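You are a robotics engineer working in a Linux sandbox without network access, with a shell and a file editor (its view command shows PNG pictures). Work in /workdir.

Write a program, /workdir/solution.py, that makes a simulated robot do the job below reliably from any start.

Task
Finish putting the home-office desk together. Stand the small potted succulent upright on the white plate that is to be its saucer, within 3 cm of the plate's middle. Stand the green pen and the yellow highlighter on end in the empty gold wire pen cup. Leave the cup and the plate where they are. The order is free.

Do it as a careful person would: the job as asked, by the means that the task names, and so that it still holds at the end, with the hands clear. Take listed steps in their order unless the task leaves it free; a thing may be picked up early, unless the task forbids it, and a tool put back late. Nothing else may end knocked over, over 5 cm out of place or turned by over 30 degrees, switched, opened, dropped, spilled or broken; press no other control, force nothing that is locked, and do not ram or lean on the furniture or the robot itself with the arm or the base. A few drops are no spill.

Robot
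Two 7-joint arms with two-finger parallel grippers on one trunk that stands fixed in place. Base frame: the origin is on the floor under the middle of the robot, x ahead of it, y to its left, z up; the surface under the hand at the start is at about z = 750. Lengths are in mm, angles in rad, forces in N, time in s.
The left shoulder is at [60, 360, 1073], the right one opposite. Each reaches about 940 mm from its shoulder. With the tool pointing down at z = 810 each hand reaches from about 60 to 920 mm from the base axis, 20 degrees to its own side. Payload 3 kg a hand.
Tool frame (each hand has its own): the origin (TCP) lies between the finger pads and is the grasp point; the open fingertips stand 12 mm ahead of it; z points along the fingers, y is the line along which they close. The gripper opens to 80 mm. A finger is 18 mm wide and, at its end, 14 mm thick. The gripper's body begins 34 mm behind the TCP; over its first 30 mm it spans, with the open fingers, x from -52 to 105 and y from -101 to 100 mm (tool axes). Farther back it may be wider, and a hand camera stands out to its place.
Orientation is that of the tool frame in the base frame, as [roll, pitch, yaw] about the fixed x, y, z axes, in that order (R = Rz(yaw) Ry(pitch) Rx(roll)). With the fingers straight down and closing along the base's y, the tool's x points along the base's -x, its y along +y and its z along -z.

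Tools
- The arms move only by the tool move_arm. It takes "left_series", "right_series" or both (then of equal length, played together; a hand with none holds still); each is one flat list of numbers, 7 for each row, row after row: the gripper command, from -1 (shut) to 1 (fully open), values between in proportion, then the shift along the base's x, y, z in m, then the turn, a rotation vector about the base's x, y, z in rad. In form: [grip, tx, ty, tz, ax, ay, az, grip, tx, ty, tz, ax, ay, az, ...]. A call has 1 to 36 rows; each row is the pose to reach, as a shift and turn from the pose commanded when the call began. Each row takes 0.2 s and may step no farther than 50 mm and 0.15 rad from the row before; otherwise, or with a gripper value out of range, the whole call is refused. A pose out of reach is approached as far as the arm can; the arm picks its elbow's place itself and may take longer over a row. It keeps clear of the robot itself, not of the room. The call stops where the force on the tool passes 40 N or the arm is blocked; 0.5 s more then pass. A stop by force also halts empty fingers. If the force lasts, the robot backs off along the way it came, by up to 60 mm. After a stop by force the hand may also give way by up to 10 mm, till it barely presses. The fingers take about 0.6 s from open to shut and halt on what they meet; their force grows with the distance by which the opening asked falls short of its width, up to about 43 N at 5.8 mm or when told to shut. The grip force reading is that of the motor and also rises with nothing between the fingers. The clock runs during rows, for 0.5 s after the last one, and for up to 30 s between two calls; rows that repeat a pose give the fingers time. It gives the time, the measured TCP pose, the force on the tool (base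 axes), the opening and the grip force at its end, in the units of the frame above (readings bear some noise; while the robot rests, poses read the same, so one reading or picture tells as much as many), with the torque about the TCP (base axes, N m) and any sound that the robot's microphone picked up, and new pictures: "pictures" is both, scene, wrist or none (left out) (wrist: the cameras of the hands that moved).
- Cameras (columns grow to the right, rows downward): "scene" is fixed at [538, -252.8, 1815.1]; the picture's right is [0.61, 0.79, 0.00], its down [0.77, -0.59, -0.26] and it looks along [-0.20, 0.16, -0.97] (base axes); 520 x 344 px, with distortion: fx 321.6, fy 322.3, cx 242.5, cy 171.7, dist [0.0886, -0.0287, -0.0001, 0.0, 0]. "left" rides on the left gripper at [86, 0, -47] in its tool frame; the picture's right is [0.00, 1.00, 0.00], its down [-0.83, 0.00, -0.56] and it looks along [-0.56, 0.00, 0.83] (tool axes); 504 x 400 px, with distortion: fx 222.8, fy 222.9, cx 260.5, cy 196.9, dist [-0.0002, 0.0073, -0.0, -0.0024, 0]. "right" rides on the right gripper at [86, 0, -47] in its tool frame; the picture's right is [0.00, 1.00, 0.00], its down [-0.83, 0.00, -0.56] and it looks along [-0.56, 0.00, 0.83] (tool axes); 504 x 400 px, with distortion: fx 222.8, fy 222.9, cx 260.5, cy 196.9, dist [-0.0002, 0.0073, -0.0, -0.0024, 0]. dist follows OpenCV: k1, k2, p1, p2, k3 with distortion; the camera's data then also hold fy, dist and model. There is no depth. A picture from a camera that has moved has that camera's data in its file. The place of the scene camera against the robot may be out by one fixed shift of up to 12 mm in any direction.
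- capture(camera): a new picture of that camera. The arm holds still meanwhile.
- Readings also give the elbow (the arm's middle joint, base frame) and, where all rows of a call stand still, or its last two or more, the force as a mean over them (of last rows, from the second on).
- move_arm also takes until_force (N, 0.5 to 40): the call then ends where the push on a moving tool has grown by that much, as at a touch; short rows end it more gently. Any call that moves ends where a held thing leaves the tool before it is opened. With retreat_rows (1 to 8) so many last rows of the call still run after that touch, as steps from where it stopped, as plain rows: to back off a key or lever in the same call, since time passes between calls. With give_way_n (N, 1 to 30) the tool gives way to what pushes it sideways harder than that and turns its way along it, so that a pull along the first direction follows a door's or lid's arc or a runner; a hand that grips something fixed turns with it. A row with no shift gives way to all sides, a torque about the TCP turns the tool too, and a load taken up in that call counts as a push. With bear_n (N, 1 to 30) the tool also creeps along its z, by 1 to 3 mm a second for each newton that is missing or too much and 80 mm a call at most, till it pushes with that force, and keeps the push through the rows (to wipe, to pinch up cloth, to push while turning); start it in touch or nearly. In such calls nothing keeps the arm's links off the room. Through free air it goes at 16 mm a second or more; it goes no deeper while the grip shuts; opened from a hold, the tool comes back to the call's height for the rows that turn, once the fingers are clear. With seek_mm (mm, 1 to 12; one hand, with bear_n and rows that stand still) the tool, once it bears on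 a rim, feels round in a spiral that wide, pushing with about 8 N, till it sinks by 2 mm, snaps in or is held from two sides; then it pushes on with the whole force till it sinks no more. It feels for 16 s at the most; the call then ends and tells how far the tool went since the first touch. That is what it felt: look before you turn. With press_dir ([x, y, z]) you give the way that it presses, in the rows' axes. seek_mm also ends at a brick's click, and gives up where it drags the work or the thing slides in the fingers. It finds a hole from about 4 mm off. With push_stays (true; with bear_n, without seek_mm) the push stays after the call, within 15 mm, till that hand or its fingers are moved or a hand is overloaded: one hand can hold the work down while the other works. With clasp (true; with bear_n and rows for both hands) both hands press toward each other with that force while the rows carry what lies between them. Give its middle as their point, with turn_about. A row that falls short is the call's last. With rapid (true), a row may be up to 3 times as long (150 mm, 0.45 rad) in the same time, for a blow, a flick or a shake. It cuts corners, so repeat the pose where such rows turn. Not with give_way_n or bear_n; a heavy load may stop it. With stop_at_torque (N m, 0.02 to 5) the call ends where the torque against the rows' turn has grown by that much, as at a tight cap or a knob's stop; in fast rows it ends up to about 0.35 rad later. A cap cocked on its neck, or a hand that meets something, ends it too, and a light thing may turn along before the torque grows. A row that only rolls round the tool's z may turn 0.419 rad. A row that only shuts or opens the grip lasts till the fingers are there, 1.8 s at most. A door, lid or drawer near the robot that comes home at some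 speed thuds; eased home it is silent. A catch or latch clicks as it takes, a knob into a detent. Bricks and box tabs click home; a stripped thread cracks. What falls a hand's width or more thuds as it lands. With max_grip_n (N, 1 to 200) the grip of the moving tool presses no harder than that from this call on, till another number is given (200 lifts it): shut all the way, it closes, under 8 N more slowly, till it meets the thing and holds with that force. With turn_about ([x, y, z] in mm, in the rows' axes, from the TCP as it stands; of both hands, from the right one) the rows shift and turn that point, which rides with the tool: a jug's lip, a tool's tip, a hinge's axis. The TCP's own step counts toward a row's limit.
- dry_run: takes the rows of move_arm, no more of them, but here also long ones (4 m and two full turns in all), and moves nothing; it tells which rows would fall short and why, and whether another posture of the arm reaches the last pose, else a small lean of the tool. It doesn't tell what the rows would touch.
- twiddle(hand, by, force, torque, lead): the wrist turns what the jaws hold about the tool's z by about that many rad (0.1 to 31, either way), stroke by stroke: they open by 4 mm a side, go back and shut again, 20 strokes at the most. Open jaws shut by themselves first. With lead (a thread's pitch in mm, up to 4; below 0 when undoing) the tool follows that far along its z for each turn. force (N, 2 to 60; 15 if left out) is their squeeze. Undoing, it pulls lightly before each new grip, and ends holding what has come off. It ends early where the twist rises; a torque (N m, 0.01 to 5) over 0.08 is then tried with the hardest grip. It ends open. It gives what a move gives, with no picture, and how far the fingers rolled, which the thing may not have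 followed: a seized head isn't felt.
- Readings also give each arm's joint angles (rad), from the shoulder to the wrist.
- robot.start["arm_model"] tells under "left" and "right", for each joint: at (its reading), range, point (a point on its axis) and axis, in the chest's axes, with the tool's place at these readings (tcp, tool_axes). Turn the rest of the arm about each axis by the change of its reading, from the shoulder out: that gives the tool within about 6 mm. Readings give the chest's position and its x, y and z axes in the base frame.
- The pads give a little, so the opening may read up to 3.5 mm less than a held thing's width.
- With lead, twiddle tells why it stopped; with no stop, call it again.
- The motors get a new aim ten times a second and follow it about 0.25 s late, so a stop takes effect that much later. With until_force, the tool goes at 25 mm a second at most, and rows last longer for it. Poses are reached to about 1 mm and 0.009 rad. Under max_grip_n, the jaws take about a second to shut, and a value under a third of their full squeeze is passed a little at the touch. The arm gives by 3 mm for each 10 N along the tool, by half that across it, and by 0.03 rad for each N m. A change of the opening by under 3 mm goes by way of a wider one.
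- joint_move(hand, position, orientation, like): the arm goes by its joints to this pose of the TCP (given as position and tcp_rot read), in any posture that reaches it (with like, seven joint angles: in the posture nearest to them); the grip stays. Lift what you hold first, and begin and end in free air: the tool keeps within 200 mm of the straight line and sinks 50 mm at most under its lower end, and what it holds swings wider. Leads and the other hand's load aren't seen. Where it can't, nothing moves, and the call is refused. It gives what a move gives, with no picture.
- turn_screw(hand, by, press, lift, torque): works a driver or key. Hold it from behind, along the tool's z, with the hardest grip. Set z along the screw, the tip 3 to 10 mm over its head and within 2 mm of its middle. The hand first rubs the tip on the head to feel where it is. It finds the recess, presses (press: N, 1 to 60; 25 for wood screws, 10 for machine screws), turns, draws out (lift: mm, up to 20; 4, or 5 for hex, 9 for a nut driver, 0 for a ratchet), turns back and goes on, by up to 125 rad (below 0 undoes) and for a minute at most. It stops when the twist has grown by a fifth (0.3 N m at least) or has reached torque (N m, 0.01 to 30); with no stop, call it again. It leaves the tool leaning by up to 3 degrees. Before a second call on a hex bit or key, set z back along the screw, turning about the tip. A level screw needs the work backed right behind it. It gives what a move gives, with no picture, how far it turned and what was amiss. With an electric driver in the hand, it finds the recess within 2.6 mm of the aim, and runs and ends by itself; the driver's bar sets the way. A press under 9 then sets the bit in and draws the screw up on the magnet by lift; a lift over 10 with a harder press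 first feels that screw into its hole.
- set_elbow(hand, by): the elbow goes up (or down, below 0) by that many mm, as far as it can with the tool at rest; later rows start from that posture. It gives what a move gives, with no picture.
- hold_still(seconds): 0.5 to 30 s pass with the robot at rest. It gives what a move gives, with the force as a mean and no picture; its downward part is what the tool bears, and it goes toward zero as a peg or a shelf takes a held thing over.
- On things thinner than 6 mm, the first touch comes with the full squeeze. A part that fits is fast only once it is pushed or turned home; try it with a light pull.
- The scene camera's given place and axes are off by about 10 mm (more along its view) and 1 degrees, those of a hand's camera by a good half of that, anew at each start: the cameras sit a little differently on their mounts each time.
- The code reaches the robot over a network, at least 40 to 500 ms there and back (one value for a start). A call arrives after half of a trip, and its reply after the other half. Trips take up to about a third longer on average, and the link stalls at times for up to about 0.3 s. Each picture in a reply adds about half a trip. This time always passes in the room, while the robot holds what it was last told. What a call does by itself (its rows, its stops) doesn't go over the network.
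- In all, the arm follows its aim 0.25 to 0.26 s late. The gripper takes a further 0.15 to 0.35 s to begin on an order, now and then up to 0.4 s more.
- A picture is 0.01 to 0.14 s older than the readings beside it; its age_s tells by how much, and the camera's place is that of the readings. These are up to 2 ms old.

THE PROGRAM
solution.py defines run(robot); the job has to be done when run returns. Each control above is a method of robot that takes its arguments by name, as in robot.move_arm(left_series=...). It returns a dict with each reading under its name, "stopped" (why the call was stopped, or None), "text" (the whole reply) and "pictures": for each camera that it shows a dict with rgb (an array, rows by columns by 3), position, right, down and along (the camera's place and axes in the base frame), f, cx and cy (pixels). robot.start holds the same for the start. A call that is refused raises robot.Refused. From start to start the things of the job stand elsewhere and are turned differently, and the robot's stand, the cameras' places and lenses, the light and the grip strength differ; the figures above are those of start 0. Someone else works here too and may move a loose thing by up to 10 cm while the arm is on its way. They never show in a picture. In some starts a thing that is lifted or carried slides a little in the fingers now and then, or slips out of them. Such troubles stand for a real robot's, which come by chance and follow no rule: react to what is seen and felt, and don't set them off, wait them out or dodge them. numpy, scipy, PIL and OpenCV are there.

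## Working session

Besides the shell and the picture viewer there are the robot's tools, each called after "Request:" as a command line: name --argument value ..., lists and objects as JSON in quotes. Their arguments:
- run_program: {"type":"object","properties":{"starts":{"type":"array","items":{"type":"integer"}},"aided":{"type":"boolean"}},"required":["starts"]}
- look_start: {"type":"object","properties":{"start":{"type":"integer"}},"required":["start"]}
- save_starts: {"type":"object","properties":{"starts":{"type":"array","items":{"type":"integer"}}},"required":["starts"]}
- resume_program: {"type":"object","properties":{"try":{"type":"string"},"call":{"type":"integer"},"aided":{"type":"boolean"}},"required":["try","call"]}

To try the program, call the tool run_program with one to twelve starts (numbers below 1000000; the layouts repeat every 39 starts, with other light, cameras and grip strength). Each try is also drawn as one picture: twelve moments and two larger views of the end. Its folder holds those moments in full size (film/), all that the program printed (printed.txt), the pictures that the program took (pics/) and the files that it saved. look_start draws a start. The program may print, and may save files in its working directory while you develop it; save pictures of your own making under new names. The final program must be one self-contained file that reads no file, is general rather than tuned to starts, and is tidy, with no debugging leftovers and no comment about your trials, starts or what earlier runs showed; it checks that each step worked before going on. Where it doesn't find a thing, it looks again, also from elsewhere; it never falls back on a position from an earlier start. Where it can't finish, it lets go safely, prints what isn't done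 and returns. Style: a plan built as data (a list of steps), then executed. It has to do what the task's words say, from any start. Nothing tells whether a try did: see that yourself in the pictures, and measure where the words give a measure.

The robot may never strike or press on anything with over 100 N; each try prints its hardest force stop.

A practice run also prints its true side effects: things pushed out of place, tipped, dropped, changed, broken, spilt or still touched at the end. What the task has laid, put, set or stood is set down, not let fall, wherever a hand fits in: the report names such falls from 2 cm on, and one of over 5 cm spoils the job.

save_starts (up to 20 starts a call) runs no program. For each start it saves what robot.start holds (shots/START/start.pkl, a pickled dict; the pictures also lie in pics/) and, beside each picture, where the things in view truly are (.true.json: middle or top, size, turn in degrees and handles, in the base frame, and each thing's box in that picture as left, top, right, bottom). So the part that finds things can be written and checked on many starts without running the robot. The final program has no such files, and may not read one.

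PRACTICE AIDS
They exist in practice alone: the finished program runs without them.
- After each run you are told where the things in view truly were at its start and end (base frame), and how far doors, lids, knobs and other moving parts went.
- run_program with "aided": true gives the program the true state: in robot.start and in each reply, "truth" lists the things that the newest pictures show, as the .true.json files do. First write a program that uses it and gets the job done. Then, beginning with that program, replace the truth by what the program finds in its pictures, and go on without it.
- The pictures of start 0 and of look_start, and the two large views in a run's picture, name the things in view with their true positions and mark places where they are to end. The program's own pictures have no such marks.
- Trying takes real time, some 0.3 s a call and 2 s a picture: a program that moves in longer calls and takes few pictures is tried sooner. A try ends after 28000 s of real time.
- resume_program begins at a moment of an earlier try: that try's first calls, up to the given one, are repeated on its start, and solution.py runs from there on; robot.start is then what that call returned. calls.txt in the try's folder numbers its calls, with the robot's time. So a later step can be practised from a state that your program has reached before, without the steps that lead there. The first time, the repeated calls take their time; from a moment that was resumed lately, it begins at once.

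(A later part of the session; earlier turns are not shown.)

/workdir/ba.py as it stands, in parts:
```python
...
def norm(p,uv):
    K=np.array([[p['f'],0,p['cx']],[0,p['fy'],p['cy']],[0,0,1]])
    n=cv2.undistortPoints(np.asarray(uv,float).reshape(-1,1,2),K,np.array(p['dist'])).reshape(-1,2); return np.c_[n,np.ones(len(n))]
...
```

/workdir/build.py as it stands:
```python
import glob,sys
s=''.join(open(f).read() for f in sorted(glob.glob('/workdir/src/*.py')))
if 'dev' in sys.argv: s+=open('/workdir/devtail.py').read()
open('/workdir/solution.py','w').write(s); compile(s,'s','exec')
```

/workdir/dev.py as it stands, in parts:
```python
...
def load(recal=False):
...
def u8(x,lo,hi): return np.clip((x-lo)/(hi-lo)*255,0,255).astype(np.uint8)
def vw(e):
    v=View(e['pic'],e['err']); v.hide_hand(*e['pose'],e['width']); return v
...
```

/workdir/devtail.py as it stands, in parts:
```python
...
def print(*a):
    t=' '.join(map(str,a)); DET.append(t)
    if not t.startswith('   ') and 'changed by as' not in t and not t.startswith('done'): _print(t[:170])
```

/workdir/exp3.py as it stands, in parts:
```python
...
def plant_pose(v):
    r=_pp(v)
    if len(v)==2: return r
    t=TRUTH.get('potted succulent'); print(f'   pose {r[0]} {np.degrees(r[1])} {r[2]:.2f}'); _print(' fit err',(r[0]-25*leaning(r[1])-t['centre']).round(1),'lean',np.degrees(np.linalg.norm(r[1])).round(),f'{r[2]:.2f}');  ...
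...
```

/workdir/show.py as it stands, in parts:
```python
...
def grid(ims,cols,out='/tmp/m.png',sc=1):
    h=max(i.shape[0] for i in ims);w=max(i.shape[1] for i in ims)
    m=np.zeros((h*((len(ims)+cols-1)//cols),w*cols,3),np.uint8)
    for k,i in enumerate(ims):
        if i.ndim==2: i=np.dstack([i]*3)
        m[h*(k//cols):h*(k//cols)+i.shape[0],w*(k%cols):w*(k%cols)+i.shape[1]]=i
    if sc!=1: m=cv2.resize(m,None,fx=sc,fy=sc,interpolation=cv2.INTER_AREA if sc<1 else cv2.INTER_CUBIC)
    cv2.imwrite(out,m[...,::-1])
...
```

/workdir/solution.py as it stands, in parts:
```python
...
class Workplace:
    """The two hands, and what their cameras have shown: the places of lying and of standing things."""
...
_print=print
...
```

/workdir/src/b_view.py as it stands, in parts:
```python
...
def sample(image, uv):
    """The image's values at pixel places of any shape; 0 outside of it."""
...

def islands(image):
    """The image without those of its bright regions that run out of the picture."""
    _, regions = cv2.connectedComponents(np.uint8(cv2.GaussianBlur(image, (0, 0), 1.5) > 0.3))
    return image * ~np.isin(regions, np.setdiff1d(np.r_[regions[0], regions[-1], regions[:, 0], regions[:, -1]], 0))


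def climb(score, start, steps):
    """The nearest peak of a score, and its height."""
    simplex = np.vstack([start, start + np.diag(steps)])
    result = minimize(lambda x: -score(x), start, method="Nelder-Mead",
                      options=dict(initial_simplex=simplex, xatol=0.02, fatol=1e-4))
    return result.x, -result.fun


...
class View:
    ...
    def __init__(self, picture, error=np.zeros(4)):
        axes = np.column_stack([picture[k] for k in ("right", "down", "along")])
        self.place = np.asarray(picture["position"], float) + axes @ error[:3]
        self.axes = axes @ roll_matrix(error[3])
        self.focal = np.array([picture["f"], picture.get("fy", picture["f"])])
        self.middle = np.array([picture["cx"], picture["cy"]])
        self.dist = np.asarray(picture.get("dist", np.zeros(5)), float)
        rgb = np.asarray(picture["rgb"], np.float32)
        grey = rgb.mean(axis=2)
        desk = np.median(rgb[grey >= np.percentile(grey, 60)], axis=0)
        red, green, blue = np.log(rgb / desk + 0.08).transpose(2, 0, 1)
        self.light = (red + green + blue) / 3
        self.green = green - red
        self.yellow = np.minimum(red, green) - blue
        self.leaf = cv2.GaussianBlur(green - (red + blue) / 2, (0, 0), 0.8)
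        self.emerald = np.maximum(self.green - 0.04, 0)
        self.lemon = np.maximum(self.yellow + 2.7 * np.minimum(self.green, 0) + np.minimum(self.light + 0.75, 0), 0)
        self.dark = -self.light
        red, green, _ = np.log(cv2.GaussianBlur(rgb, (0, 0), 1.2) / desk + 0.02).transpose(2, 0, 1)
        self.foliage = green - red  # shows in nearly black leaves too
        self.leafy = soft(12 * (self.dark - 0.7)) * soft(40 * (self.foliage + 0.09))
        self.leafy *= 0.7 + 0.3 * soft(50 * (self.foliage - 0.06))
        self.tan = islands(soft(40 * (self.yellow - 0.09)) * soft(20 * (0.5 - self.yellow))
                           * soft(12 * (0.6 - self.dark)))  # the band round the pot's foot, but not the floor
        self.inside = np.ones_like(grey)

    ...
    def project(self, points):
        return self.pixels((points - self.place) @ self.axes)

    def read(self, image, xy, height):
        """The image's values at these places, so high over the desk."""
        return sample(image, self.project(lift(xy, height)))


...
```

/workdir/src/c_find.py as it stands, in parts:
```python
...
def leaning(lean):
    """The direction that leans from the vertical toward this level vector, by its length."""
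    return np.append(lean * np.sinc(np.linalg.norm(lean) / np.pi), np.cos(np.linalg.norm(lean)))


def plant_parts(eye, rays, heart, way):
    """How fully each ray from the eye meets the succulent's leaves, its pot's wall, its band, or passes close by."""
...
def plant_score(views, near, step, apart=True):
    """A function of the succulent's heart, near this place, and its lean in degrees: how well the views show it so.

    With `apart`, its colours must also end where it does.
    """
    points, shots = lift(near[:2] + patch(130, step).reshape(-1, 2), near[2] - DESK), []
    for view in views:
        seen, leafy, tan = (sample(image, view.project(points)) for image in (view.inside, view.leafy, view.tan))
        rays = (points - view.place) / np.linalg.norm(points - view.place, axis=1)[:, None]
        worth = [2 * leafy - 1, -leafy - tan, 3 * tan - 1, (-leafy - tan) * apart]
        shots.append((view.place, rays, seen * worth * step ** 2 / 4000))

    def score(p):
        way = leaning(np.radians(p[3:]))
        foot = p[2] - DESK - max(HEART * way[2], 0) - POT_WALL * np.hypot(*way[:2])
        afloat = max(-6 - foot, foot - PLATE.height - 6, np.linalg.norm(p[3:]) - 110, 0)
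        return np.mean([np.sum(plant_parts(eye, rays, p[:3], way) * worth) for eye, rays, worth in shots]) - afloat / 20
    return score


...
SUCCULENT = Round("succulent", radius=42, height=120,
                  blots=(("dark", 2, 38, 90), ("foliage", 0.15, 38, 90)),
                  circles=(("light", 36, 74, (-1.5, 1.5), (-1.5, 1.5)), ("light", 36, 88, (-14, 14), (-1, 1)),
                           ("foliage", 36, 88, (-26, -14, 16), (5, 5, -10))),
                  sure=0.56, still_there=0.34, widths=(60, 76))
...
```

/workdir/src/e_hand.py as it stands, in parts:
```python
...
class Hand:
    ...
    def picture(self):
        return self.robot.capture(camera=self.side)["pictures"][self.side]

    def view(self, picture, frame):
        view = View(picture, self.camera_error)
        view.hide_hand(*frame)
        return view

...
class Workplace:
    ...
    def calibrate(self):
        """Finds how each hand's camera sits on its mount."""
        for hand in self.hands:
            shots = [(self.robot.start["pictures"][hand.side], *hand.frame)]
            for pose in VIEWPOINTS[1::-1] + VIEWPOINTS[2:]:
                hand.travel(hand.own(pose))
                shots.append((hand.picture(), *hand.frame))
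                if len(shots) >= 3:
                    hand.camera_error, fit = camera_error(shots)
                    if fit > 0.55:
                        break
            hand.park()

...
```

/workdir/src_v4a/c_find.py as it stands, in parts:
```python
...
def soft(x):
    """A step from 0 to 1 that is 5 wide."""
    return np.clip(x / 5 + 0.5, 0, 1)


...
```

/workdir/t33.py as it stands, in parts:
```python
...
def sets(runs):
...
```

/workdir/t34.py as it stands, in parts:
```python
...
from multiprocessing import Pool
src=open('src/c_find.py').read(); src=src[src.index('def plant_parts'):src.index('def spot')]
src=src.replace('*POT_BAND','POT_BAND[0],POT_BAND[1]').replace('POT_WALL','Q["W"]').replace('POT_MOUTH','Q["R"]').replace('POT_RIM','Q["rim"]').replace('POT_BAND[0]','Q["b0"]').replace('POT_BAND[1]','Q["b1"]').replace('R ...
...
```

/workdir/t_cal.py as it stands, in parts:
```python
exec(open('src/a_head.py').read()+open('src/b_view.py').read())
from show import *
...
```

Request:
run_program --starts '[16,21,3,9]' --aided true

```text
start 16: the program ran to its end; ended at 1532 s after 444 calls; force stops 0; side effects: succulent tipped; picture: runs/023_start16/film.png
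truly, at the start (base frame, mm): potted succulent middle [645.0, -13.0, 810.0], turned -65.0 degrees; side plate middle [498.0, -388.0, 760.0], turned -57.0 degrees; pen middle [460.0, 48.0, 755.0], turned -113.0 degrees; pen cup top [650.0, 160.0, 753.0], turned -90.0 degrees; highlighter middle [484.0, 347.0, 758.0], turned -46.0 degrees; pen cup middle [650.0, 160.0, 801.0], turned -90.0 degrees; mug middle [770.0, -170.0, 797.0], turned -120.0 degrees; stapler arm middle [816.0, -361.0, 791.0], turned to -0.0 degrees (shut 0.0, open 9.0); number pad clear key middle [774.0, 291.0, 761.0], slid to -0.0 (shut 0.0, open 2.0); number pad plus key middle [795.0, 262.0, 761.0], slid to -0.0 (shut 0.0, open 2.0); number pad dot key middle [795.0, 281.0, 761.0], slid to -0.0 (shut 0.0, open 2.0); right arrow key middle [774.0, 356.0, 761.0], slid to -0.0 (shut 0.0, open 2.0); number pad zero key middle [795.0, 310.0, 761.0], slid to -0.0 (shut 0.0, open 2.0); mouse middle [810.0, 140.0, 766.0], turned -90.0 degrees; stapler middle [815.0, -360.0, 766.0], turned -62.0 degrees; number pad dash key middle [815.0, 262.0, 761.0], slid to -0.0 (shut 0.0, open 2.0)
truly, at the end (base frame, mm): potted succulent middle [422.0, -199.0, 790.0], turned 153.0 degrees; side plate middle [497.0, -388.0, 760.0], turned -58.0 degrees; pen middle [460.0, 48.0, 755.0], turned -113.0 degrees; pen cup top [650.0, 160.0, 753.0], turned -90.0 degrees; highlighter middle [484.0, 347.0, 758.0], turned -46.0 degrees; rubber stamp middle [700.0, -700.0, 789.0], turned -55.0 degrees
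truly, parts that move: stapler arm turns from 0 (shut) to 9 (open) degrees: -0 at the start, -0 to -0 on the way, -0 at the end; number pad clear key slides from 0 (shut) to 2 (open) mm: -0 at the start, -0 to -0 on the way, -0 at the end; number pad plus key slides from 0 (shut) to 2 (open) mm: -0 at the start, -0 to -0 on the way, -0 at the end; number pad dot key slides from 0 (shut) to 2 (open) mm: -0 at the start, -0 to -0 on the way, -0 at the end; right arrow key slides from 0 (shut) to 2 (open) mm: -0 at the start, -0 to -0 on the way, -0 at the end; number pad zero key slides from 0 (shut) to 2 (open) mm: -0 at the start, -0 to -0 on the way, -0 at the end; number pad dash key slides from 0 (shut) to 2 (open) mm: -0 at the start, -0 to -0 on the way, -0 at the end; middle desk drawer slides from 0 (shut) to 320 (open) mm: 0 at the start, 0 to 0 on the way, 0 at the end
 fit err [-0.6 -1.1 -0.3] lean 19.0 0.87
d=78 off 64.0 z 824.0 tilt 20
 take [ 517.9 -339.5  854.6    1.2    0.3] w 69.2 r
 held [ 497.  -389.2  877.3    2.2   -0. ] w 69.2 off 1.0 z 844.0 tilt 1
 fit err [ 0.  -1.4 -0.4] lean 1.0 0.75
d=78 off 3.0 z 816.0 tilt 0
 fit err [-0.2 -1.5  0.1] lean 91.0 1.20
d=-3 off 29.0 z 796.0 tilt 90
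 take [ 510.2 -449.8  794.9    5.    -0.5] w 68.8 r
345 r n=28 [ 510.2 -450.2  877.     5.     1. ] err [ 0.1 -1.2  0. ] w 68.8 F [-0.1  0.4 -2.8] q [ 1.5   0.95 -1.34  2.63 -0.56  0.26 -1.01] dq 0.16 
 held [ 497.  -387.7  876.8    5.     1.1] w 68.8 off 1.0 z 842.0 tilt 2
 fit err [ 0.2 -1.2 -0.4] lean 0.0 0.78
d=-3 off 2.0 z 816.0 tilt 0
 fit err [-0.7  0.4 -0.1] lean 92.0 1.00
d=99 off 194.0 z 790.0 tilt 90
 take [ 573.2 -176.1  789.2    4.4    1. ] w 69.1 r
 held [ 495.9 -388.6  877.1    4.4   -0.6] w 69.1 off 2.0 z 844.0 tilt 2
550 r n=23 [ 400.  -600.  1080.     3.1    0. ] err [ 0.4 -0.3  0.1] w 79.9 F [-0.2  0.2  0.8] q [-2.59  0.81  2.15  2.42 -0.68  1.31 -0.05] dq 0.24 
 fit err [ 0.5 -1.5 -0.6] lean 1.0 0.78
d=99 off 2.0 z 816.0 tilt 0
 fit err [-0.9 -1.7 -0.2] lean 91.0 1.06
d=-1 off 29.0 z 796.0 tilt 90
 take [ 474.7 -440.3  796.1    3.9   -0.5] w 69.2 r
 held [ 496.4 -389.7  876.7    3.9    1. ] w 69.2 off 3.0 z 843.0 tilt 2
 fit err [ 0.  -0.4 -0.3] lean 1.0 0.80
d=-1 off 3.0 z 816.0 tilt 0
827 r n=9 [ 479.5 -240.1  885.     2.3   -0.8] err [-1.1 -0.2 -0.3] w 69.3 F [ 0.4 -0.7 -2.8] q [ 2.05  0.81 -1.38  2.74  0.18  0.22  1.42] dq None 
840 r n=25 [ 400.  -600.  1080.     3.1    0. ] err [-0.2  0.1  0.1] w 79.7 F [ 0.3 -0.4  0.2] q [ 1.83  0.51 -2.51  2.46  0.33  1.13 -0.89] dq None 
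 fit err [-1.1 -0.9  1.2] lean 93.0 -0.07
 fit err [ 2.5  1.4 -2. ] lean 85.0 -0.03
 fit err [ 0.6  0.7 -0.5] lean 87.0 0.23
d=-2 off 203.0 z 790.0 tilt 90
x: the succulent has been moved
 fit err [ 2.1  1.9 -1.8] lean 85.0 -0.02
 fit err [ 2.1  2.  -1.5] lean 85.0 -0.02
 fit err [ 0.7  0.7 -0.6] lean 87.0 0.23
d=-2 off 203.0 z 790.0 tilt 90
x: the succulent is not where it was
 fit err [ 2.1  2.1 -1.6] lean 85.0 -0.01
 fit err [ 2.1  1.7 -1.9] lean 85.0 -0.03
 fit err [ 2.4  1.2 -1.8] lean 85.0 0.12
d=-2 off 203.0 z 790.0 tilt 90
x: the succulent has been moved
 fit err [-214.9 -131.8   31.2] lean 110.0 -0.11
 fit err [ 1.9  2.  -1.8] lean 85.0 -0.04
 fit err [ 0.6  0.7 -0.6] lean 87.0 0.22
d=-2 off 203.0 z 790.0 tilt 90
x: the succulent is not where it was

start 21: the program ran to its end; ended at 1261 s after 355 calls; force stops 0; side effects: none; picture: runs/023_start21/film.png
truly, at the start (base frame, mm): potted succulent middle [513.0, -150.0, 810.0], turned -165.0 degrees; side plate middle [474.0, -362.0, 760.0], turned -93.0 degrees; pen middle [458.0, 32.0, 755.0], turned -27.0 degrees; pen cup top [600.0, 160.0, 753.0], turned -90.0 degrees; highlighter middle [568.0, 266.0, 758.0], turned -138.0 degrees; pen cup middle [600.0, 160.0, 801.0], turned -90.0 degrees; mug middle [720.0, -170.0, 797.0], turned -120.0 degrees; stapler arm middle [766.0, -361.0, 791.0], turned to -0.0 degrees (shut 0.0, open 9.0); number pad clear key middle [724.0, 291.0, 761.0], slid to -0.0 (shut 0.0, open 2.0); number pad plus key middle [745.0, 262.0, 761.0], slid to -0.0 (shut 0.0, open 2.0); number pad dot key middle [745.0, 281.0, 761.0], slid to -0.0 (shut 0.0, open 2.0); mouse middle [760.0, 140.0, 766.0], turned -90.0 degrees; number pad zero key middle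 [745.0, 310.0, 761.0], slid to -0.0 (shut 0.0, open 2.0); right arrow key middle [724.0, 356.0, 761.0], slid to -0.0 (shut 0.0, open 2.0); number pad dash key middle [765.0, 262.0, 761.0], slid to -0.0 (shut 0.0, open 2.0); number pad three key middle [765.0, 281.0, 761.0], slid to -0.0 (shut 0.0, open 2.0)
truly, at the end (base frame, mm): potted succulent middle [477.0, -361.0, 816.0], turned 118.0 degrees; side plate middle [474.0, -362.0, 760.0], turned -94.0 degrees; pen middle [458.0, 32.0, 755.0], turned -27.0 degrees; pen cup top [600.0, 160.0, 753.0], turned -90.0 degrees; highlighter middle [568.0, 266.0, 758.0], turned -138.0 degrees; rubber stamp middle [650.0, -700.0, 789.0], turned -55.0 degrees; right desk drawer middle [500.0, -555.0, 654.0], slid to 0.0 (shut 0.0, open 320.0)
truly, parts that move: stapler arm turns from 0 (shut) to 9 (open) degrees: -0 at the start, -0 to -0 on the way, -0 at the end; number pad clear key slides from 0 (shut) to 2 (open) mm: -0 at the start, -0 to -0 on the way, -0 at the end; number pad plus key slides from 0 (shut) to 2 (open) mm: -0 at the start, -0 to -0 on the way, -0 at the end; number pad dot key slides from 0 (shut) to 2 (open) mm: -0 at the start, -0 to -0 on the way, -0 at the end; number pad zero key slides from 0 (shut) to 2 (open) mm: -0 at the start, -0 to -0 on the way, -0 at the end; right arrow key slides from 0 (shut) to 2 (open) mm: -0 at the start, -0 to -0 on the way, -0 at the end; number pad dash key slides from 0 (shut) to 2 (open) mm: -0 at the start, -0 to -0 on the way, -0 at the end; number pad three key slides from 0 (shut) to 2 (open) mm: -0 at the start, -0 to -0 on the way, -0 at the end
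 fit err [-1.1 -0.7  0.1] lean 22.0 0.79
d=78 off 66.0 z 824.0 tilt 23
 take [ 481.5 -309.5  853.6    1.4    0.4] w 69.0 r
 held [ 471.7 -361.2  876.8    2.4   -0. ] w 69.0 off 2.0 z 845.0 tilt 1
 fit err [-0.4  0.2 -0.7] lean 1.0 0.68
d=78 off 1.0 z 816.0 tilt 0
 fit err [-1.1 -0.7  0.6] lean 92.0 1.21
d=-3 off 20.0 z 796.0 tilt 90
 take [ 462.9 -414.8  795.7    4.4   -0.5] w 68.9 r
 held [ 474.3 -361.3  878.8    4.4    1. ] w 68.9 off 5.0 z 844.0 tilt 14
 fit err [-0.5 -0.9 -0.3] lean 1.0 0.69
d=-3 off 31.0 z 816.0 tilt 0
 take [ 466.3 -392.2  847.8    4.4    0. ] w 69.3 r
 held [ 473.7 -359.   874.4    4.4   -0. ] w 69.3 off 4.0 z 843.0 tilt 1
 fit err [-0.1  0.3  0.5] lean 1.0 0.70
d=-3 off 3.0 z 816.0 tilt 0
 fit err [-1.6  0.1  1.1] lean 93.0 0.91
d=99 off 184.0 z 790.0 tilt 90
 take [ 520.1 -150.3  788.8    4.5    1. ] w 69.2 r
 held [ 473.9 -359.7  877.7    4.5   -0.6] w 69.2 off 3.0 z 845.0 tilt 2
659 r n=24 [ 400.  -600.  1080.     3.1    0. ] err [-0.6  2.1 -0.4] w 80.0 F [ 0.  -0.2  0.7] q [-2.59  0.81  2.16  2.43 -0.68  1.31 -0.04] dq 0.25 
 fit err [-0.3 -0.5  0.1] lean 1.0 0.70
d=99 off 2.0 z 816.0 tilt 0
764 r n=9 [ 458.6 -355.9  885.     2.8   -0.7] err [0.4 1.3 0.8] w 69.3 F [-0.2  1.4 -2.4] q [-1.24 -0.89  1.78  2.73  2.44  0.3  -1.27] dq None 
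779 r n=21 [ 400.  -600.  1080.     3.1    0. ] err [-2.4 -1.7  0.1] w 79.9 F [ 1.8 -0.1 -0.6] q [-1.28 -0.5   0.59  2.46  0.31  1.12 -0.88] dq None 
 fit err [-1.3 -0.9 -1.6] lean 92.0 0.92
d=-1 off 37.0 z 796.0 tilt 90
x: no clear way to take the fallen succulent
 fit err [-1.4 -0.8 -1.7] lean 92.0 0.90
d=-1 off 37.0 z 796.0 tilt 90
x: no clear way to take the fallen succulent
 fit err [-1.3 -1.  -1.5] lean 92.0 0.92
d=-1 off 37.0 z 796.0 tilt 90
 take [ 413.4 -348.   793.     5.6    0.6] w 68.7 r
 held [ 475.3 -360.4  877.1    4.6   -1. ] w 68.7 off 1.0 z 843.0 tilt 3
 fit err [-0.7  0.   0.4] lean 1.0 0.73
d=-1 off 2.0 z 816.0 tilt 0
 fit err [-2.1  0.2 -0.1] lean 93.0 0.84
d=-2 off 176.0 z 790.0 tilt 90
 take [ 488.  -154.3  788.6    4.7    1. ] w 69.1 r
 held [ 471.  -362.4  877.     4.7   -0.6] w 69.1 off 2.0 z 843.0 tilt 5
 fit err [-0.5 -0.1  0. ] lean 1.0 0.69
d=-2 off 3.0 z 816.0 tilt 0

start 3: the program ran to its end; ended at 862 s after 267 calls; force stops 0; side effects: none; picture: runs/023_start3/film.png
truly, at the start (base frame, mm): potted succulent middle [530.0, 19.0, 810.0], turned -90.0 degrees; side plate middle [441.0, -280.0, 760.0], turned -13.0 degrees; pen middle [451.0, 39.0, 755.0], turned 96.0 degrees; pen cup top [600.0, 210.0, 753.0], turned -90.0 degrees; highlighter middle [423.0, 369.0, 758.0], turned 47.0 degrees; mug middle [720.0, -120.0, 797.0], turned -120.0 degrees; pen cup middle [600.0, 210.0, 801.0], turned -90.0 degrees; stapler arm middle [766.0, -311.0, 791.0], turned to -0.0 degrees (shut 0.0, open 9.0); stapler middle [765.0, -310.0, 766.0], turned -62.0 degrees; number pad clear key middle [724.0, 341.0, 761.0], slid to -0.0 (shut 0.0, open 2.0); whiteboard eraser middle [710.0, 75.0, 764.0], turned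 -66.0 degrees; right arrow key middle [724.0, 406.0, 761.0], slid to -0.0 (shut 0.0, open 2.0); down arrow key middle [724.0, 426.0, 761.0], slid to -0.0 (shut 0.0, open 2.0); number pad dot key middle [745.0, 331.0, 761.0], slid to -0.0 (shut 0.0, open 2.0); number pad plus key middle [745.0, 312.0, 761.0], slid to -0.0 (shut 0.0, open 2.0); number pad zero key middle [745.0, 360.0, 761.0], slid to -0.0 (shut 0.0, open 2.0)
truly, at the end (base frame, mm): potted succulent middle [438.0, -277.0, 816.0], turned 52.0 degrees; side plate middle [440.0, -280.0, 760.0], turned -15.0 degrees; pen middle [451.0, 39.0, 755.0], turned 96.0 degrees; pen cup top [600.0, 210.0, 753.0], turned -90.0 degrees; highlighter middle [423.0, 369.0, 758.0], turned 47.0 degrees; rubber stamp middle [650.0, -650.0, 789.0], turned -55.0 degrees; ink pad middle [675.0, -750.0, 758.0], turned -90.0 degrees
truly, parts that move: stapler arm turns from 0 (shut) to 9 (open) degrees: -0 at the start, -0 to -0 on the way, -0 at the end; number pad clear key slides from 0 (shut) to 2 (open) mm: -0 at the start, -0 to -0 on the way, -0 at the end; right arrow key slides from 0 (shut) to 2 (open) mm: -0 at the start, -0 to -0 on the way, -0 at the end; down arrow key slides from 0 (shut) to 2 (open) mm: -0 at the start, -0 to -0 on the way, -0 at the end; number pad dot key slides from 0 (shut) to 2 (open) mm: -0 at the start, -0 to -0 on the way, -0 at the end; number pad plus key slides from 0 (shut) to 2 (open) mm: -0 at the start, -0 to -0 on the way, -0 at the end; number pad zero key slides from 0 (shut) to 2 (open) mm: -0 at the start, -0 to -0 on the way, -0 at the end; number pad dash key slides from 0 (shut) to 2 (open) mm: -0 at the start, -0 to -0 on the way, -0 at the end
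setup the succulent has been moved
 fit err [ 0.2 -1.2  2.3] lean 20.0 0.76
d=78 off 65.0 z 824.0 tilt 21
 take [ 461.1 -230.3  855.2    1.1    0.3] w 69.0 l
 held [ 443.4 -280.5  877.5    1.1    0. ] w 69.0 off 2.0 z 844.0 tilt 2
 fit err [-0.1 -0.4  2.2] lean 1.0 0.65
d=78 off 3.0 z 816.0 tilt 0
290 l n=9 [ 445.7 -294.9  885.     1.8    0.8] err [-0.6  0.5  1. ] w 69.3 F [-0.2 -0.8 -1.9] q [ 0.94  1.33  0.5   0.4  -0.54  1.68 -0.2 ] dq None the arm fell short
setup left hand: the arm fell short
293 l n=13 [ 445.  -282.   883.     3.1    0. ] err [ 0.9 -0.2 -0.6] w 69.3 F [ 0.9  0.2 -2.2] q [ 0.75  0.89  0.41  1.27 -0.36  1.05  1.19] dq None 
 fit err [0.4 0.3 2.3] lean 1.0 0.64
d=-3 off 3.0 z 816.0 tilt 0
 fit err [0.2 0.4 3.1] lean 93.0 0.89
d=99 off 184.0 z 790.0 tilt 90
 take [551.5 -94.1 792.3   4.1   1. ] w 68.9 l
 held [ 440.3 -279.9  877.7    3.1   -0.6] w 68.9 off 5.0 z 844.0 tilt 3
 fit err [ 0.5 -1.2  2. ] lean 1.0 0.66
d=99 off 8.0 z 816.0 tilt 0
601 l n=9 [ 456.6 -277.7  885.     3.3    0.7] err [-1.3  1.2  0.3] w 69.1 F [ 0.2 -0.7 -3.3] q [ 0.72  1.38  0.62  0.42 -0.04  1.69  1.12] dq None the arm fell short
setup left hand: the arm fell short
603 l n=7 [ 450.2 -276.8  884.3    3.1   -0. ] err [0.6 0.1 0.9] w 69.1 F [-0.3  0.8 -2.1] q [ 0.72  0.89  0.44  1.28 -0.38  1.06  1.2 ] dq None 
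 fit err [ 0.1 -0.5  2.5] lean 1.0 0.67
d=-1 off 9.0 z 816.0 tilt 0
711 l n=12 [ 450.9 -130.   885.     4.3    0. ] err [-0.4 -1.1 -1. ] w 69.0 F [-0.3  0.4 -2.7] q [ 0.85  0.47  0.05  1.92 -0.04  0.75  2.07] dq None 
761 r n=13 [ 439.8  -51.3 1010.     3.1    0.1] err [0.4 0.6 1.9] w 80.0 F [-0.5  0.4  1.1] q [-0.58 -0.17  1.22  2.28  0.26  1.02  0.49] dq 0.61 
 fit err [-0.1  0.   3.7] lean 94.0 0.94
d=-2 off 181.0 z 790.0 tilt 90
 take [507.9 -77.5 792.3   4.5   1. ] w 68.9 r
 held [ 441.5 -279.8  876.2    5.5   -0.6] w 68.9 off 4.0 z 844.0 tilt 3
 fit err [-0.4 -0.4  2.4] lean 2.0 0.68
d=-2 off 4.0 z 816.0 tilt 0

start 9: the program ran to its end; ended at 1869 s after 515 calls; force stops 0; side effects: succulent tipped; potted succulent was let fall 3 cm into its place; picture: runs/023_start9/film.png
truly, at the start (base frame, mm): potted succulent middle [521.0, -121.0, 810.0], turned -110.0 degrees; side plate middle [437.0, -431.0, 760.0], turned -42.0 degrees; pen middle [464.0, 22.0, 755.0], turned 173.0 degrees; pen cup top [600.0, 160.0, 753.0], turned -90.0 degrees; highlighter middle [369.0, 221.0, 758.0], turned 49.0 degrees; pen cup middle [600.0, 160.0, 801.0], turned -90.0 degrees; number pad clear key middle [724.0, 291.0, 761.0], slid to -0.0 (shut 0.0, open 2.0); number pad plus key middle [745.0, 262.0, 761.0], slid to -0.0 (shut 0.0, open 2.0); number pad dot key middle [745.0, 281.0, 761.0], slid to -0.0 (shut 0.0, open 2.0); mouse middle [760.0, 140.0, 766.0], turned -90.0 degrees; number pad zero key middle [745.0, 310.0, 761.0], slid to -0.0 (shut 0.0, open 2.0); number pad dash key middle [765.0, 262.0, 761.0], slid to -0.0 (shut 0.0, open 2.0); right arrow key middle [724.0, 356.0, 761.0], slid to -0.0 (shut 0.0, open 2.0); number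 pad three key middle [765.0, 281.0, 761.0], slid to -0.0 (shut 0.0, open 2.0); number pad two key middle [765.0, 301.0, 761.0], slid to -0.0 (shut 0.0, open 2.0); down arrow key middle [724.0, 376.0, 761.0], slid to -0.0 (shut 0.0, open 2.0)
truly, at the end (base frame, mm): potted succulent middle [385.0, -243.0, 790.0], turned -23.0 degrees; side plate middle [437.0, -431.0, 760.0], turned -42.0 degrees; pen middle [464.0, 22.0, 755.0], turned 173.0 degrees; pen cup top [600.0, 160.0, 753.0], turned -90.0 degrees; highlighter middle [369.0, 221.0, 758.0], turned 49.0 degrees; rubber stamp middle [650.0, -700.0, 789.0], turned -55.0 degrees
truly, parts that move: number pad clear key slides from 0 (shut) to 2 (open) mm: -0 at the start, -0 to -0 on the way, -0 at the end; number pad plus key slides from 0 (shut) to 2 (open) mm: -0 at the start, -0 to -0 on the way, -0 at the end; number pad dot key slides from 0 (shut) to 2 (open) mm: -0 at the start, -0 to -0 on the way, -0 at the end; number pad zero key slides from 0 (shut) to 2 (open) mm: -0 at the start, -0 to -0 on the way, -0 at the end; number pad dash key slides from 0 (shut) to 2 (open) mm: -0 at the start, -0 to -0 on the way, -0 at the end; right arrow key slides from 0 (shut) to 2 (open) mm: -0 at the start, -0 to -0 on the way, -0 at the end; number pad three key slides from 0 (shut) to 2 (open) mm: -0 at the start, -0 to -0 on the way, -0 at the end; number pad two key slides from 0 (shut) to 2 (open) mm: -0 at the start, -0 to -0 on the way, -0 at the end
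380.1  854.8    1.3    0.4] w 69.2 r
 held [ 440.4 -430.1  876.9    1.3   -0. ] w 69.2 off 3.0 z 844.0 tilt 2
 fit err [ 1.2 -1.1  0.9] lean 3.0 0.64
d=78 off 3.0 z 816.0 tilt 0
 fit err [ 0.  -0.2  1.3] lean 94.0 1.17
d=-3 off 39.0 z 796.0 tilt 90
 take [ 477.9 -484.5  795.     4.9   -0.6] w 69.1 r
 held [ 438.9 -429.7  876.8    4.9    1.1] w 69.1 off 9.0 z 844.0 tilt 25
 fit err [ 1.2 -1.   0.3] lean 3.0 0.57
d=-3 off 33.0 z 816.0 tilt 0
 take [ 442.4 -463.9  847.3    5.4    0. ] w 69.3 r
 held [ 439.6 -430.4  877.7    5.4   -0. ] w 69.3 off 3.0 z 846.0 tilt 3
 fit err [ 1.7 -1.3  0.7] lean 2.0 0.59
d=-3 off 4.0 z 816.0 tilt 0
 fit err [0.9 1.4 2.4] lean 92.0 0.72
d=99 off 178.0 z 790.0 tilt 90
 take [ 505.8 -230.4  792.1    4.4    1. ] w 69.3 r
 held [ 439.2 -430.8  877.2    4.3   -0.6] w 69.2 off 13.0 z 845.0 tilt 23
 fit err [ 1.5 -0.8  0.9] lean 2.0 0.58
d=99 off 34.0 z 816.0 tilt 0
 take [ 448.6 -399.4  848.5    5.4    0. ] w 69.2 r
 held [ 439.8 -431.4  875.9    5.4    0. ] w 69.2 off 2.0 z 844.0 tilt 2
 fit err [ 1.9 -1.4  1.2] lean 3.0 0.61
d=99 off 4.0 z 816.0 tilt 0
 fit err [-0.3 -0.9  2.8] lean 91.0 0.89
d=-1 off 15.0 z 796.0 tilt 90
 take [ 415.5 -474.3  797.4    4.2   -0.5] w 69.3 r
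 held [ 440.2 -431.3  876.5    4.2    1. ] w 69.3 off 9.0 z 844.0 tilt 21
 fit err [ 1.5 -1.1  0.9] lean 3.0 0.60
d=-1 off 33.0 z 816.0 tilt 0
 take [ 423.9 -460.3  848.7    5.2   -0.6] w 69.2 r
 held [ 439.8 -429.5  878.2    5.2   -0.6] w 69.2 off 3.0 z 846.0 tilt 2
 fit err [ 1.9 -0.8  0.9] lean 2.0 0.64
d=-1 off 3.0 z 816.0 tilt 0
1127 r n=9 [ 428.5 -281.4  885.     1.7   -0.5] err [-0.   0.3 -0.1] w 69.2 F [ 0.5  0.  -2.9] q [-0.97 -0.33  1.4   2.73 -0.28  0.61  2.06] dq None 
 fit err [-249.1 -150.7   -2.5] lean 103.0 0.09
 fit err [ 2.3 -0.   2.6] lean 93.0 0.19
 fit err [-247. -144.   -2.] lean 104.0 0.13
d=-2 off 195.0 z 790.0 tilt 90
x: the succulent has been moved
 fit err [-247.3 -153.9   -1.8] lean 105.0 0.09
 fit err [ 2.7 -0.2  2.8] lean 93.0 0.16
 fit err [-247.7 -142.3   -2.2] lean 104.0 0.13
d=-2 off 195.0 z 790.0 tilt 90
x: the succulent has been moved
 fit err [-248.3 -155.3   -1.6] lean 106.0 0.09
 fit err [ 2.6 -0.3  3. ] lean 93.0 0.19
 fit err [-235.7 -158.9   -6.1] lean 92.0 0.12
d=-2 off 195.0 z 790.0 tilt 90
x: the succulent has been moved
 fit err [-247.8 -153.5   -1.8] lean 105.0 0.09
 fit err [ 2.7 -0.2  3.2] lean 92.0 0.20
 fit err [-246.9 -142.7   -2. ] lean 104.0 0.12
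d=-2 off 195.0 z 790.0 tilt 90
x: the succulent has been moved
```

```bash
cd /workdir && cat > t43.py <<'EOF'
from t33 import *
ims=[]
for f in ('runs/023_start16/log.pkl','runs/023_start9/log.pkl'):
    log=pickle.load(open(f,'rb')); ii=[i for i,e in enumerate(log) if e['tag']=='look_round_plant'][::3]
    i=ii[-2]; es=log[i:i+3]; views=[vw(e) for e in es]; h,l,fit=plant_pose(views); sc=plant_score(views,h,3)
    print(f,i,h,np.degrees(l),fit)
    for (eye,rays,w),e,v in zip(sc.__closure__[0].cell_contents,es,views):
        print((np.sum(plant_parts(eye,rays,h,leaning(l))*w,axis=1)*100))
    ims+=[e['pic']['rgb'] for e in es]+[np.dstack([u8(v.tan,0,1),u8(v.leafy,0,1),u8(1-v.inside,0,3)]) for v in views]
grid(ims,3,sc=.8)
EOF
OMP_NUM_THREADS=1 python t43.py
```

```text
runs/023_start16/log.pkl 132 [ 435.3 -174.9  790.4] [39.  75.5] -0.04057336731601683
[ 57.5  -2.1 -28.9 -13.3]
[25.4 -8.2 60.1 -4.4]
[ -5.9 -13.  -74.4  -5. ]
runs/023_start9/log.pkl 152 [ 397.5 -220.2  792.3] [36.2 84.6] 0.19866728673222958
[ 37.1 -13.9  50.4  -7.3]
[ -7.7  -7.  112.7  -2.2]
[   0.    -0.  -102.2   -0.6]
```

View /tmp/m.png

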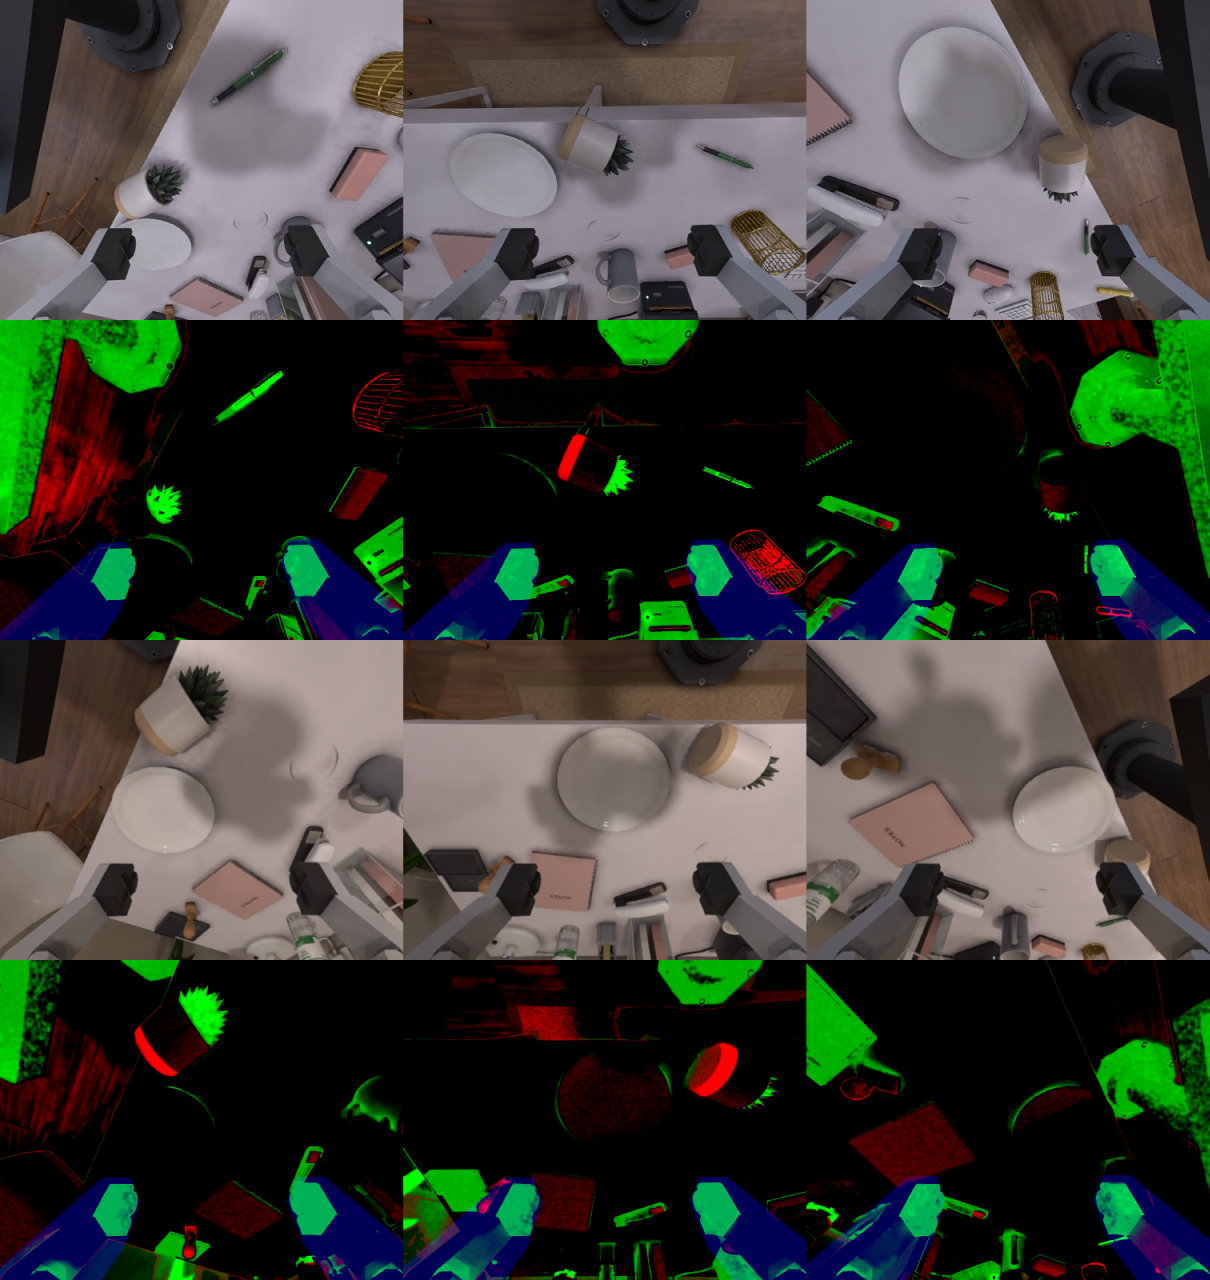

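```bash
cd /workdir && python - <<'EOF'
s=open('src/b_view.py').read()
a=s.index('def islands'); b=s.index('def climb(')
s=s[:a]+'''def islands(image):
    """1 everywhere but on those bright regions of the image that run out of the picture."""
    _, regions = cv2.connectedComponents(np.uint8(cv2.GaussianBlur(image, (0, 0), 1.5) > 0.3))
    at_border = np.setdiff1d(np.r_[regions[0], regions[-1], regions[:, 0], regions[:, -1]], 0)
    return np.float32(~np.isin(regions, at_border))


'''+s[b:]
a=s.index('        self.tan = islands'); b=s.index('        self.inside = np.ones_like')
s=s[:a]+'''        self.tan = soft(40 * (self.yellow - 0.09)) * soft(20 * (0.5 - self.yellow)) * soft(12 * (0.6 - self.dark))
        self.not_floor = islands(self.tan)  # the floor is as tan as the band round the pot's foot
'''+s[b:]
open('src/b_view.py','w').write(s)
s=open('src/c_find.py').read()
s=s.replace('''        seen, leafy, tan = (sample(image, view.project(points)) for image in (view.inside, view.leafy, view.tan))
''','''        uv = view.project(points)
        seen, leafy, tan = (sample(image, uv) for image in (view.inside * view.not_floor, view.leafy, view.tan))
''')
open('src/c_find.py','w').write(s)
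EOF
cat > t44.py <<'EOF'
from t33 import *
import sys
from multiprocessing import Pool
D=sets(sorted(glob.glob('runs/02[0123]*/log.pkl'))); E=[]; last=None
for d in D:
    key=(d[0],d[2][2]['T']['potted succulent']['centre'],d[2][0]['p5'].round(-1).tolist())
    if key!=last and (d[2][2]['T']['potted succulent']['tilt']>5 or len(E)%4==0 or '021_start16' in d[0]): E.append(d)
    last=key
def one(k):
    n,i,es,h0,l0=E[k]; views=[vw(e) for e in es]
    h,l,f=plant_pose(views); p=es[2]['T']['potted succulent']; c=h-25*leaning(l)
    return f"{n[1:3]}/{n[9:]} t{p['tilt']} e{np.linalg.norm(c-p['centre']):.0f} l{np.degrees(np.linalg.norm(l)):.0f} {f:.2f}"
if __name__=='__main__':
    print(len(E))
    with Pool(2) as pool:
        for s in pool.imap(one,range(len(E))): print(s,flush=True)
EOF
OMP_NUM_THREADS=1 timeout 570 python t44.py | paste - - - -
```

```text
77	20/12 t22 e3 l21 0.73	20/12 t90 e4 l93 0.86	20/12 t24 e3 l23 0.72
20/3 t24 e3 l22 0.76	20/3 t0 e2 l1 0.69	20/3 t90 e2 l93 0.82	20/5 t20 e2 l19 0.75
20/5 t22 e1 l21 0.74	20/5 t0 e3 l1 0.66	21/1 t90 e5 l96 1.55	21/1 t90 e2 l93 0.87
21/1 t90 e3 l98 0.88	21/1 t0 e3 l2 0.67	21/1 t90 e3 l95 1.36	21/16 t0 e180 l110 0.48
21/21 t90 e2 l94 0.84	21/21 t90 e1 l93 0.84	21/21 t90 e2 l94 0.84	21/21 t90 e2 l93 0.87
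21/24 t90 e4 l93 0.90	21/24 t0 e3 l0 0.77	21/24 t90 e3 l92 0.99	21/24 t90 e2 l92 1.22
22/1 t90 e2 l95 1.24	22/1 t0 e3 l2 0.68	22/1 t90 e4 l91 1.14	22/1 t90 e3 l93 0.84
22/16 t90 e2 l92 0.94	22/16 t0 e0 l0 0.78	22/16 t90 e2 l94 1.15	22/16 t90 e2 l94 1.13
22/21 t90 e1 l92 0.87	22/21 t0 e1 l1 0.70	22/21 t90 e2 l94 1.36	23/16 t20 e1 l19 0.87
23/16 t90 e2 l91 1.20	23/16 t0 e1 l0 0.78	23/16 t90 e1 l92 1.00	23/16 t90 e2 l91 1.06
23/16 t90 e1 l89 0.33	23/16 t90 e1 l90 0.47	23/16 t90 e1 l89 0.34	23/16 t90 e1 l90 0.47
23/16 t90 e1 l89 0.35	23/16 t90 e0 l90 0.40	23/16 t90 e2 l90 0.14	23/16 t90 e1 l95 0.33
23/16 t90 e1 l90 0.46	23/21 t23 e1 l22 0.79	23/21 t90 e1 l92 1.21	23/21 t90 e2 l93 0.91
23/21 t90 e2 l92 0.92	23/21 t90 e2 l92 0.90	23/21 t90 e2 l92 0.92	23/21 t90 e2 l93 0.84
23/3 t21 e3 l20 0.76	23/3 t0 e2 l1 0.65	23/3 t90 e3 l93 0.89	23/3 t90 e4 l94 0.94
23/9 t24 e2 l22 0.72	23/9 t0 e2 l3 0.64	23/9 t90 e1 l94 1.17	23/9 t90 e3 l92 0.72
23/9 t90 e3 l91 0.89	23/9 t0 e2 l3 0.60	23/9 t90 e3 l90 0.31	23/9 t90 e3 l93 0.51
23/9 t90 e2 l90 0.34	23/9 t90 e3 l90 0.30	23/9 t90 e3 l93 0.51	23/9 t90 e2 l89 0.33
23/9 t90 e3 l90 0.31	23/9 t90 e3 l94 0.54	23/9 t90 e3 l90 0.33	23/9 t90 e3 l90 0.30
23/9 t90 e4 l93 0.55	23/9 t90 e3 l90 0.34		
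```

```bash
cd /workdir && python - <<'EOF'
s=open('src/e_hand.py').read()
s=s.replace("        if fit > 0.55:\n            self.places[SUCCULENT]","        if fit > (0.3 if np.linalg.norm(heart[:2] - middle) < 130 else 0.55):\n            self.places[SUCCULENT]")
open('src/e_hand.py','w').write(s)
EOF
awk 'length>120' src/*.py; sed -n '/def survey/,/def refind/p' src/e_hand.py; python build.py dev; grep -n "call\|^ *[0-9]" runs/023_start9/calls.txt | tail -3; python - <<'EOF'
import pickle
for r in ('023_start9','023_start16'):
    log=pickle.load(open(f'/workdir/runs/{r}/log.pkl','rb'))
    t=[e['time'] for e in log if e['T'].get('potted succulent',{}).get('tilt')==90 and e['T']['potted succulent']['centre']==log[-1]['T']['potted succulent']['centre']][0]
    print(r,t)
EOF
```

```text
    def survey(self):
        """Looks over the desk anew, from more and more sides until all the things are found."""
        found, self.places, self.in_cup, self.askew = {}, {}, {}, None
        for pose in VIEWPOINTS:
            views = []
            for hand in self.hands:
                hand.opening = OPEN
                hand.travel(hand.own(pose))
                views.append(hand.look())
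                hand.park()
            for view, thing in itertools.product(views, THINGS):
                seen = None if thing in self.in_cup else spot(view, thing)
                if seen and seen[1] > found.get(thing, (None, 0))[1]:
                    found[thing], self.places[thing] = seen, seen[0]
            doubtful = [stick for stick in STICKS if stick not in self.in_cup
                        and (stick in self.handled or stick not in self.places)]
            if CUP in self.places and doubtful:
                self.look_into_cup(doubtful)
            if PLATE in self.places:
                amiss = self.on_plate_rim() if SUCCULENT in self.places else pose is VIEWPOINTS[-1]
                if amiss or SUCCULENT in self.handled:
                    self.look_round_plant(views)
            if all(map(self.knows, THINGS)):
                return

    def knows(self, thing):
        return thing in self.places or thing in self.in_cup

    def look_into_cup(self, sticks):
        """Finds which of the sticks stand in the cup; their ends are kept relative to its middle."""
        hand, views = self.hands[0], []
        for offset in ((20, 85), (-20, 0), (20, -85)):
            hand.travel(np.array([*self.places[CUP] + offset, TRAVEL, np.pi, 0.1]))
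            views.append(hand.look())
        hand.park()
        cup = self.places[CUP] = np.mean([CUP.fit(view, self.places[CUP])[0] for view in views], axis=0)
        for stick in sticks:
            ends, fit = standing(views, stick, cup)
            if fit > stick.sure_in_cup:
                self.in_cup[stick] = ends - np.append(cup, 0)
                self.places.pop(stick, None)

    def look_round_plant(self, overviews):
        """Finds whether the succulent stands on flat ground, leans on the plate's rim or lies."""
        if SUCCULENT in self.places:
            middle = self.places[SUCCULENT]
        else:
            heart, _, fit = plant_pose(overviews)
            middle = np.clip(heart[:2] if fit > 0.15 else self.places[PLATE], (350, -450), (650, 450))
        hand, views = self.hands[int(middle[1] < 0)], []
        for x, y, turn in ((10, 150, -1.0), (-60, 0, 0), (10, -150, 1.0)):
            hand.travel(np.array([*middle + (x, y), TRAVEL, np.pi + turn, 0.1]))
            views.append(hand.look())
        hand.park()
        heart, lean, fit = plant_pose(views)
        if fit > (0.3 if np.linalg.norm(heart[:2] - middle) < 130 else 0.55):
            self.places[SUCCULENT] = heart[:2]
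            self.askew = (heart, lean) if heart[2] < DESK + 68 or self.on_plate_rim() else None
            if not self.askew:
                self.handled.discard(SUCCULENT)

    def off_centre(self):
        return np.linalg.norm(self.places[SUCCULENT] - self.places[PLATE])

    def on_plate_rim(self):
        """Whether the succulent is neither on the plate's flat middle nor clear of the plate."""
        return 30 < self.off_centre() < 135

    def refind(self, hand, thing, hidden=None):
513:513 1862.9 s move_arm
514:514 1863.4 s capture
515:515 1868.8 s move_arm
023_start9 1145.2
023_start16 848.7
```

```bash
cd /workdir && awk '$2>1138 && $2<1147' runs/023_start9/calls.txt; echo; awk '$2>838 && $2<850' runs/023_start16/calls.txt; cat > exp4.py <<'EOF'


_run2=run
def run(robot):
    st=robot.start; _print(sorted(st)[:40] if 'arm_model' not in st else 'model ok')
    st['pictures']={s:robot.capture(camera=s)['pictures'][s] for s in ('left','right')}
    _i=Workplace.__init__
    def init(self,robot): _i(self,robot); self.handled.add(SUCCULENT)
    Workplace.__init__=init
    _run2(robot)
EOF
python build.py dev && cat exp4.py >> solution.py
```

```text
339 1140.8 s move_arm
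340 1145.2 s move_arm
341 1145.7 s capture

270 840.1 s move_arm
271 844.8 s joint_move
272 848.7 s move_arm
273 849.0 s capture
```

Request:
resume_program --try "023_start9" --call 339 --aided true

```text
start 9: the program ran to its end; ended at 1776 s after 188 calls; force stops 0; side effects: none; picture: runs/024_start9/film.png
truly, at the start (base frame, mm): potted succulent middle [521.0, -121.0, 810.0], turned -110.0 degrees; side plate middle [437.0, -431.0, 760.0], turned -42.0 degrees; pen middle [464.0, 22.0, 755.0], turned 173.0 degrees; pen cup top [600.0, 160.0, 753.0], turned -90.0 degrees; highlighter middle [369.0, 221.0, 758.0], turned 49.0 degrees; pen cup middle [600.0, 160.0, 801.0], turned -90.0 degrees; number pad clear key middle [724.0, 291.0, 761.0], slid to -0.0 (shut 0.0, open 2.0); number pad plus key middle [745.0, 262.0, 761.0], slid to -0.0 (shut 0.0, open 2.0); number pad dot key middle [745.0, 281.0, 761.0], slid to -0.0 (shut 0.0, open 2.0); mouse middle [760.0, 140.0, 766.0], turned -90.0 degrees; number pad zero key middle [745.0, 310.0, 761.0], slid to -0.0 (shut 0.0, open 2.0); number pad dash key middle [765.0, 262.0, 761.0], slid to -0.0 (shut 0.0, open 2.0); right arrow key middle [724.0, 356.0, 761.0], slid to -0.0 (shut 0.0, open 2.0); number pad three key middle [765.0, 281.0, 761.0], slid to -0.0 (shut 0.0, open 2.0); number pad two key middle [765.0, 301.0, 761.0], slid to -0.0 (shut 0.0, open 2.0); down arrow key middle [724.0, 376.0, 761.0], slid to -0.0 (shut 0.0, open 2.0)
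truly, at the end (base frame, mm): potted succulent middle [439.0, -428.0, 816.0], turned 62.0 degrees; side plate middle [437.0, -431.0, 760.0], turned -42.0 degrees; pen middle [585.0, 181.0, 823.0], turned -69.0 degrees; pen cup top [600.0, 160.0, 753.0], turned -90.0 degrees; highlighter middle [613.0, 160.0, 815.0], turned -85.0 degrees; rubber stamp middle [650.0, -700.0, 789.0], turned -55.0 degrees; right desk drawer middle [500.0, -555.0, 654.0], slid to 0.0 (shut 0.0, open 320.0)
truly, parts that move: number pad clear key slides from 0 (shut) to 2 (open) mm: -0 at the start, -0 to -0 on the way, -0 at the end; number pad plus key slides from 0 (shut) to 2 (open) mm: -0 at the start, -0 to -0 on the way, -0 at the end; number pad dot key slides from 0 (shut) to 2 (open) mm: -0 at the start, -0 to -0 on the way, -0 at the end; number pad zero key slides from 0 (shut) to 2 (open) mm: -0 at the start, -0 to -0 on the way, -0 at the end; number pad dash key slides from 0 (shut) to 2 (open) mm: -0 at the start, -0 to -0 on the way, -0 at the end; right arrow key slides from 0 (shut) to 2 (open) mm: -0 at the start, -0 to -0 on the way, -0 at the end; number pad three key slides from 0 (shut) to 2 (open) mm: -0 at the start, -0 to -0 on the way, -0 at the end; number pad two key slides from 0 (shut) to 2 (open) mm: -0 at the start, -0 to -0 on the way, -0 at the end
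model ok
stand the succulent on the plate: the succulent is not where it was
stand the succulent on the plate: the succulent is not where it was
t 1775.4 real 1335
```

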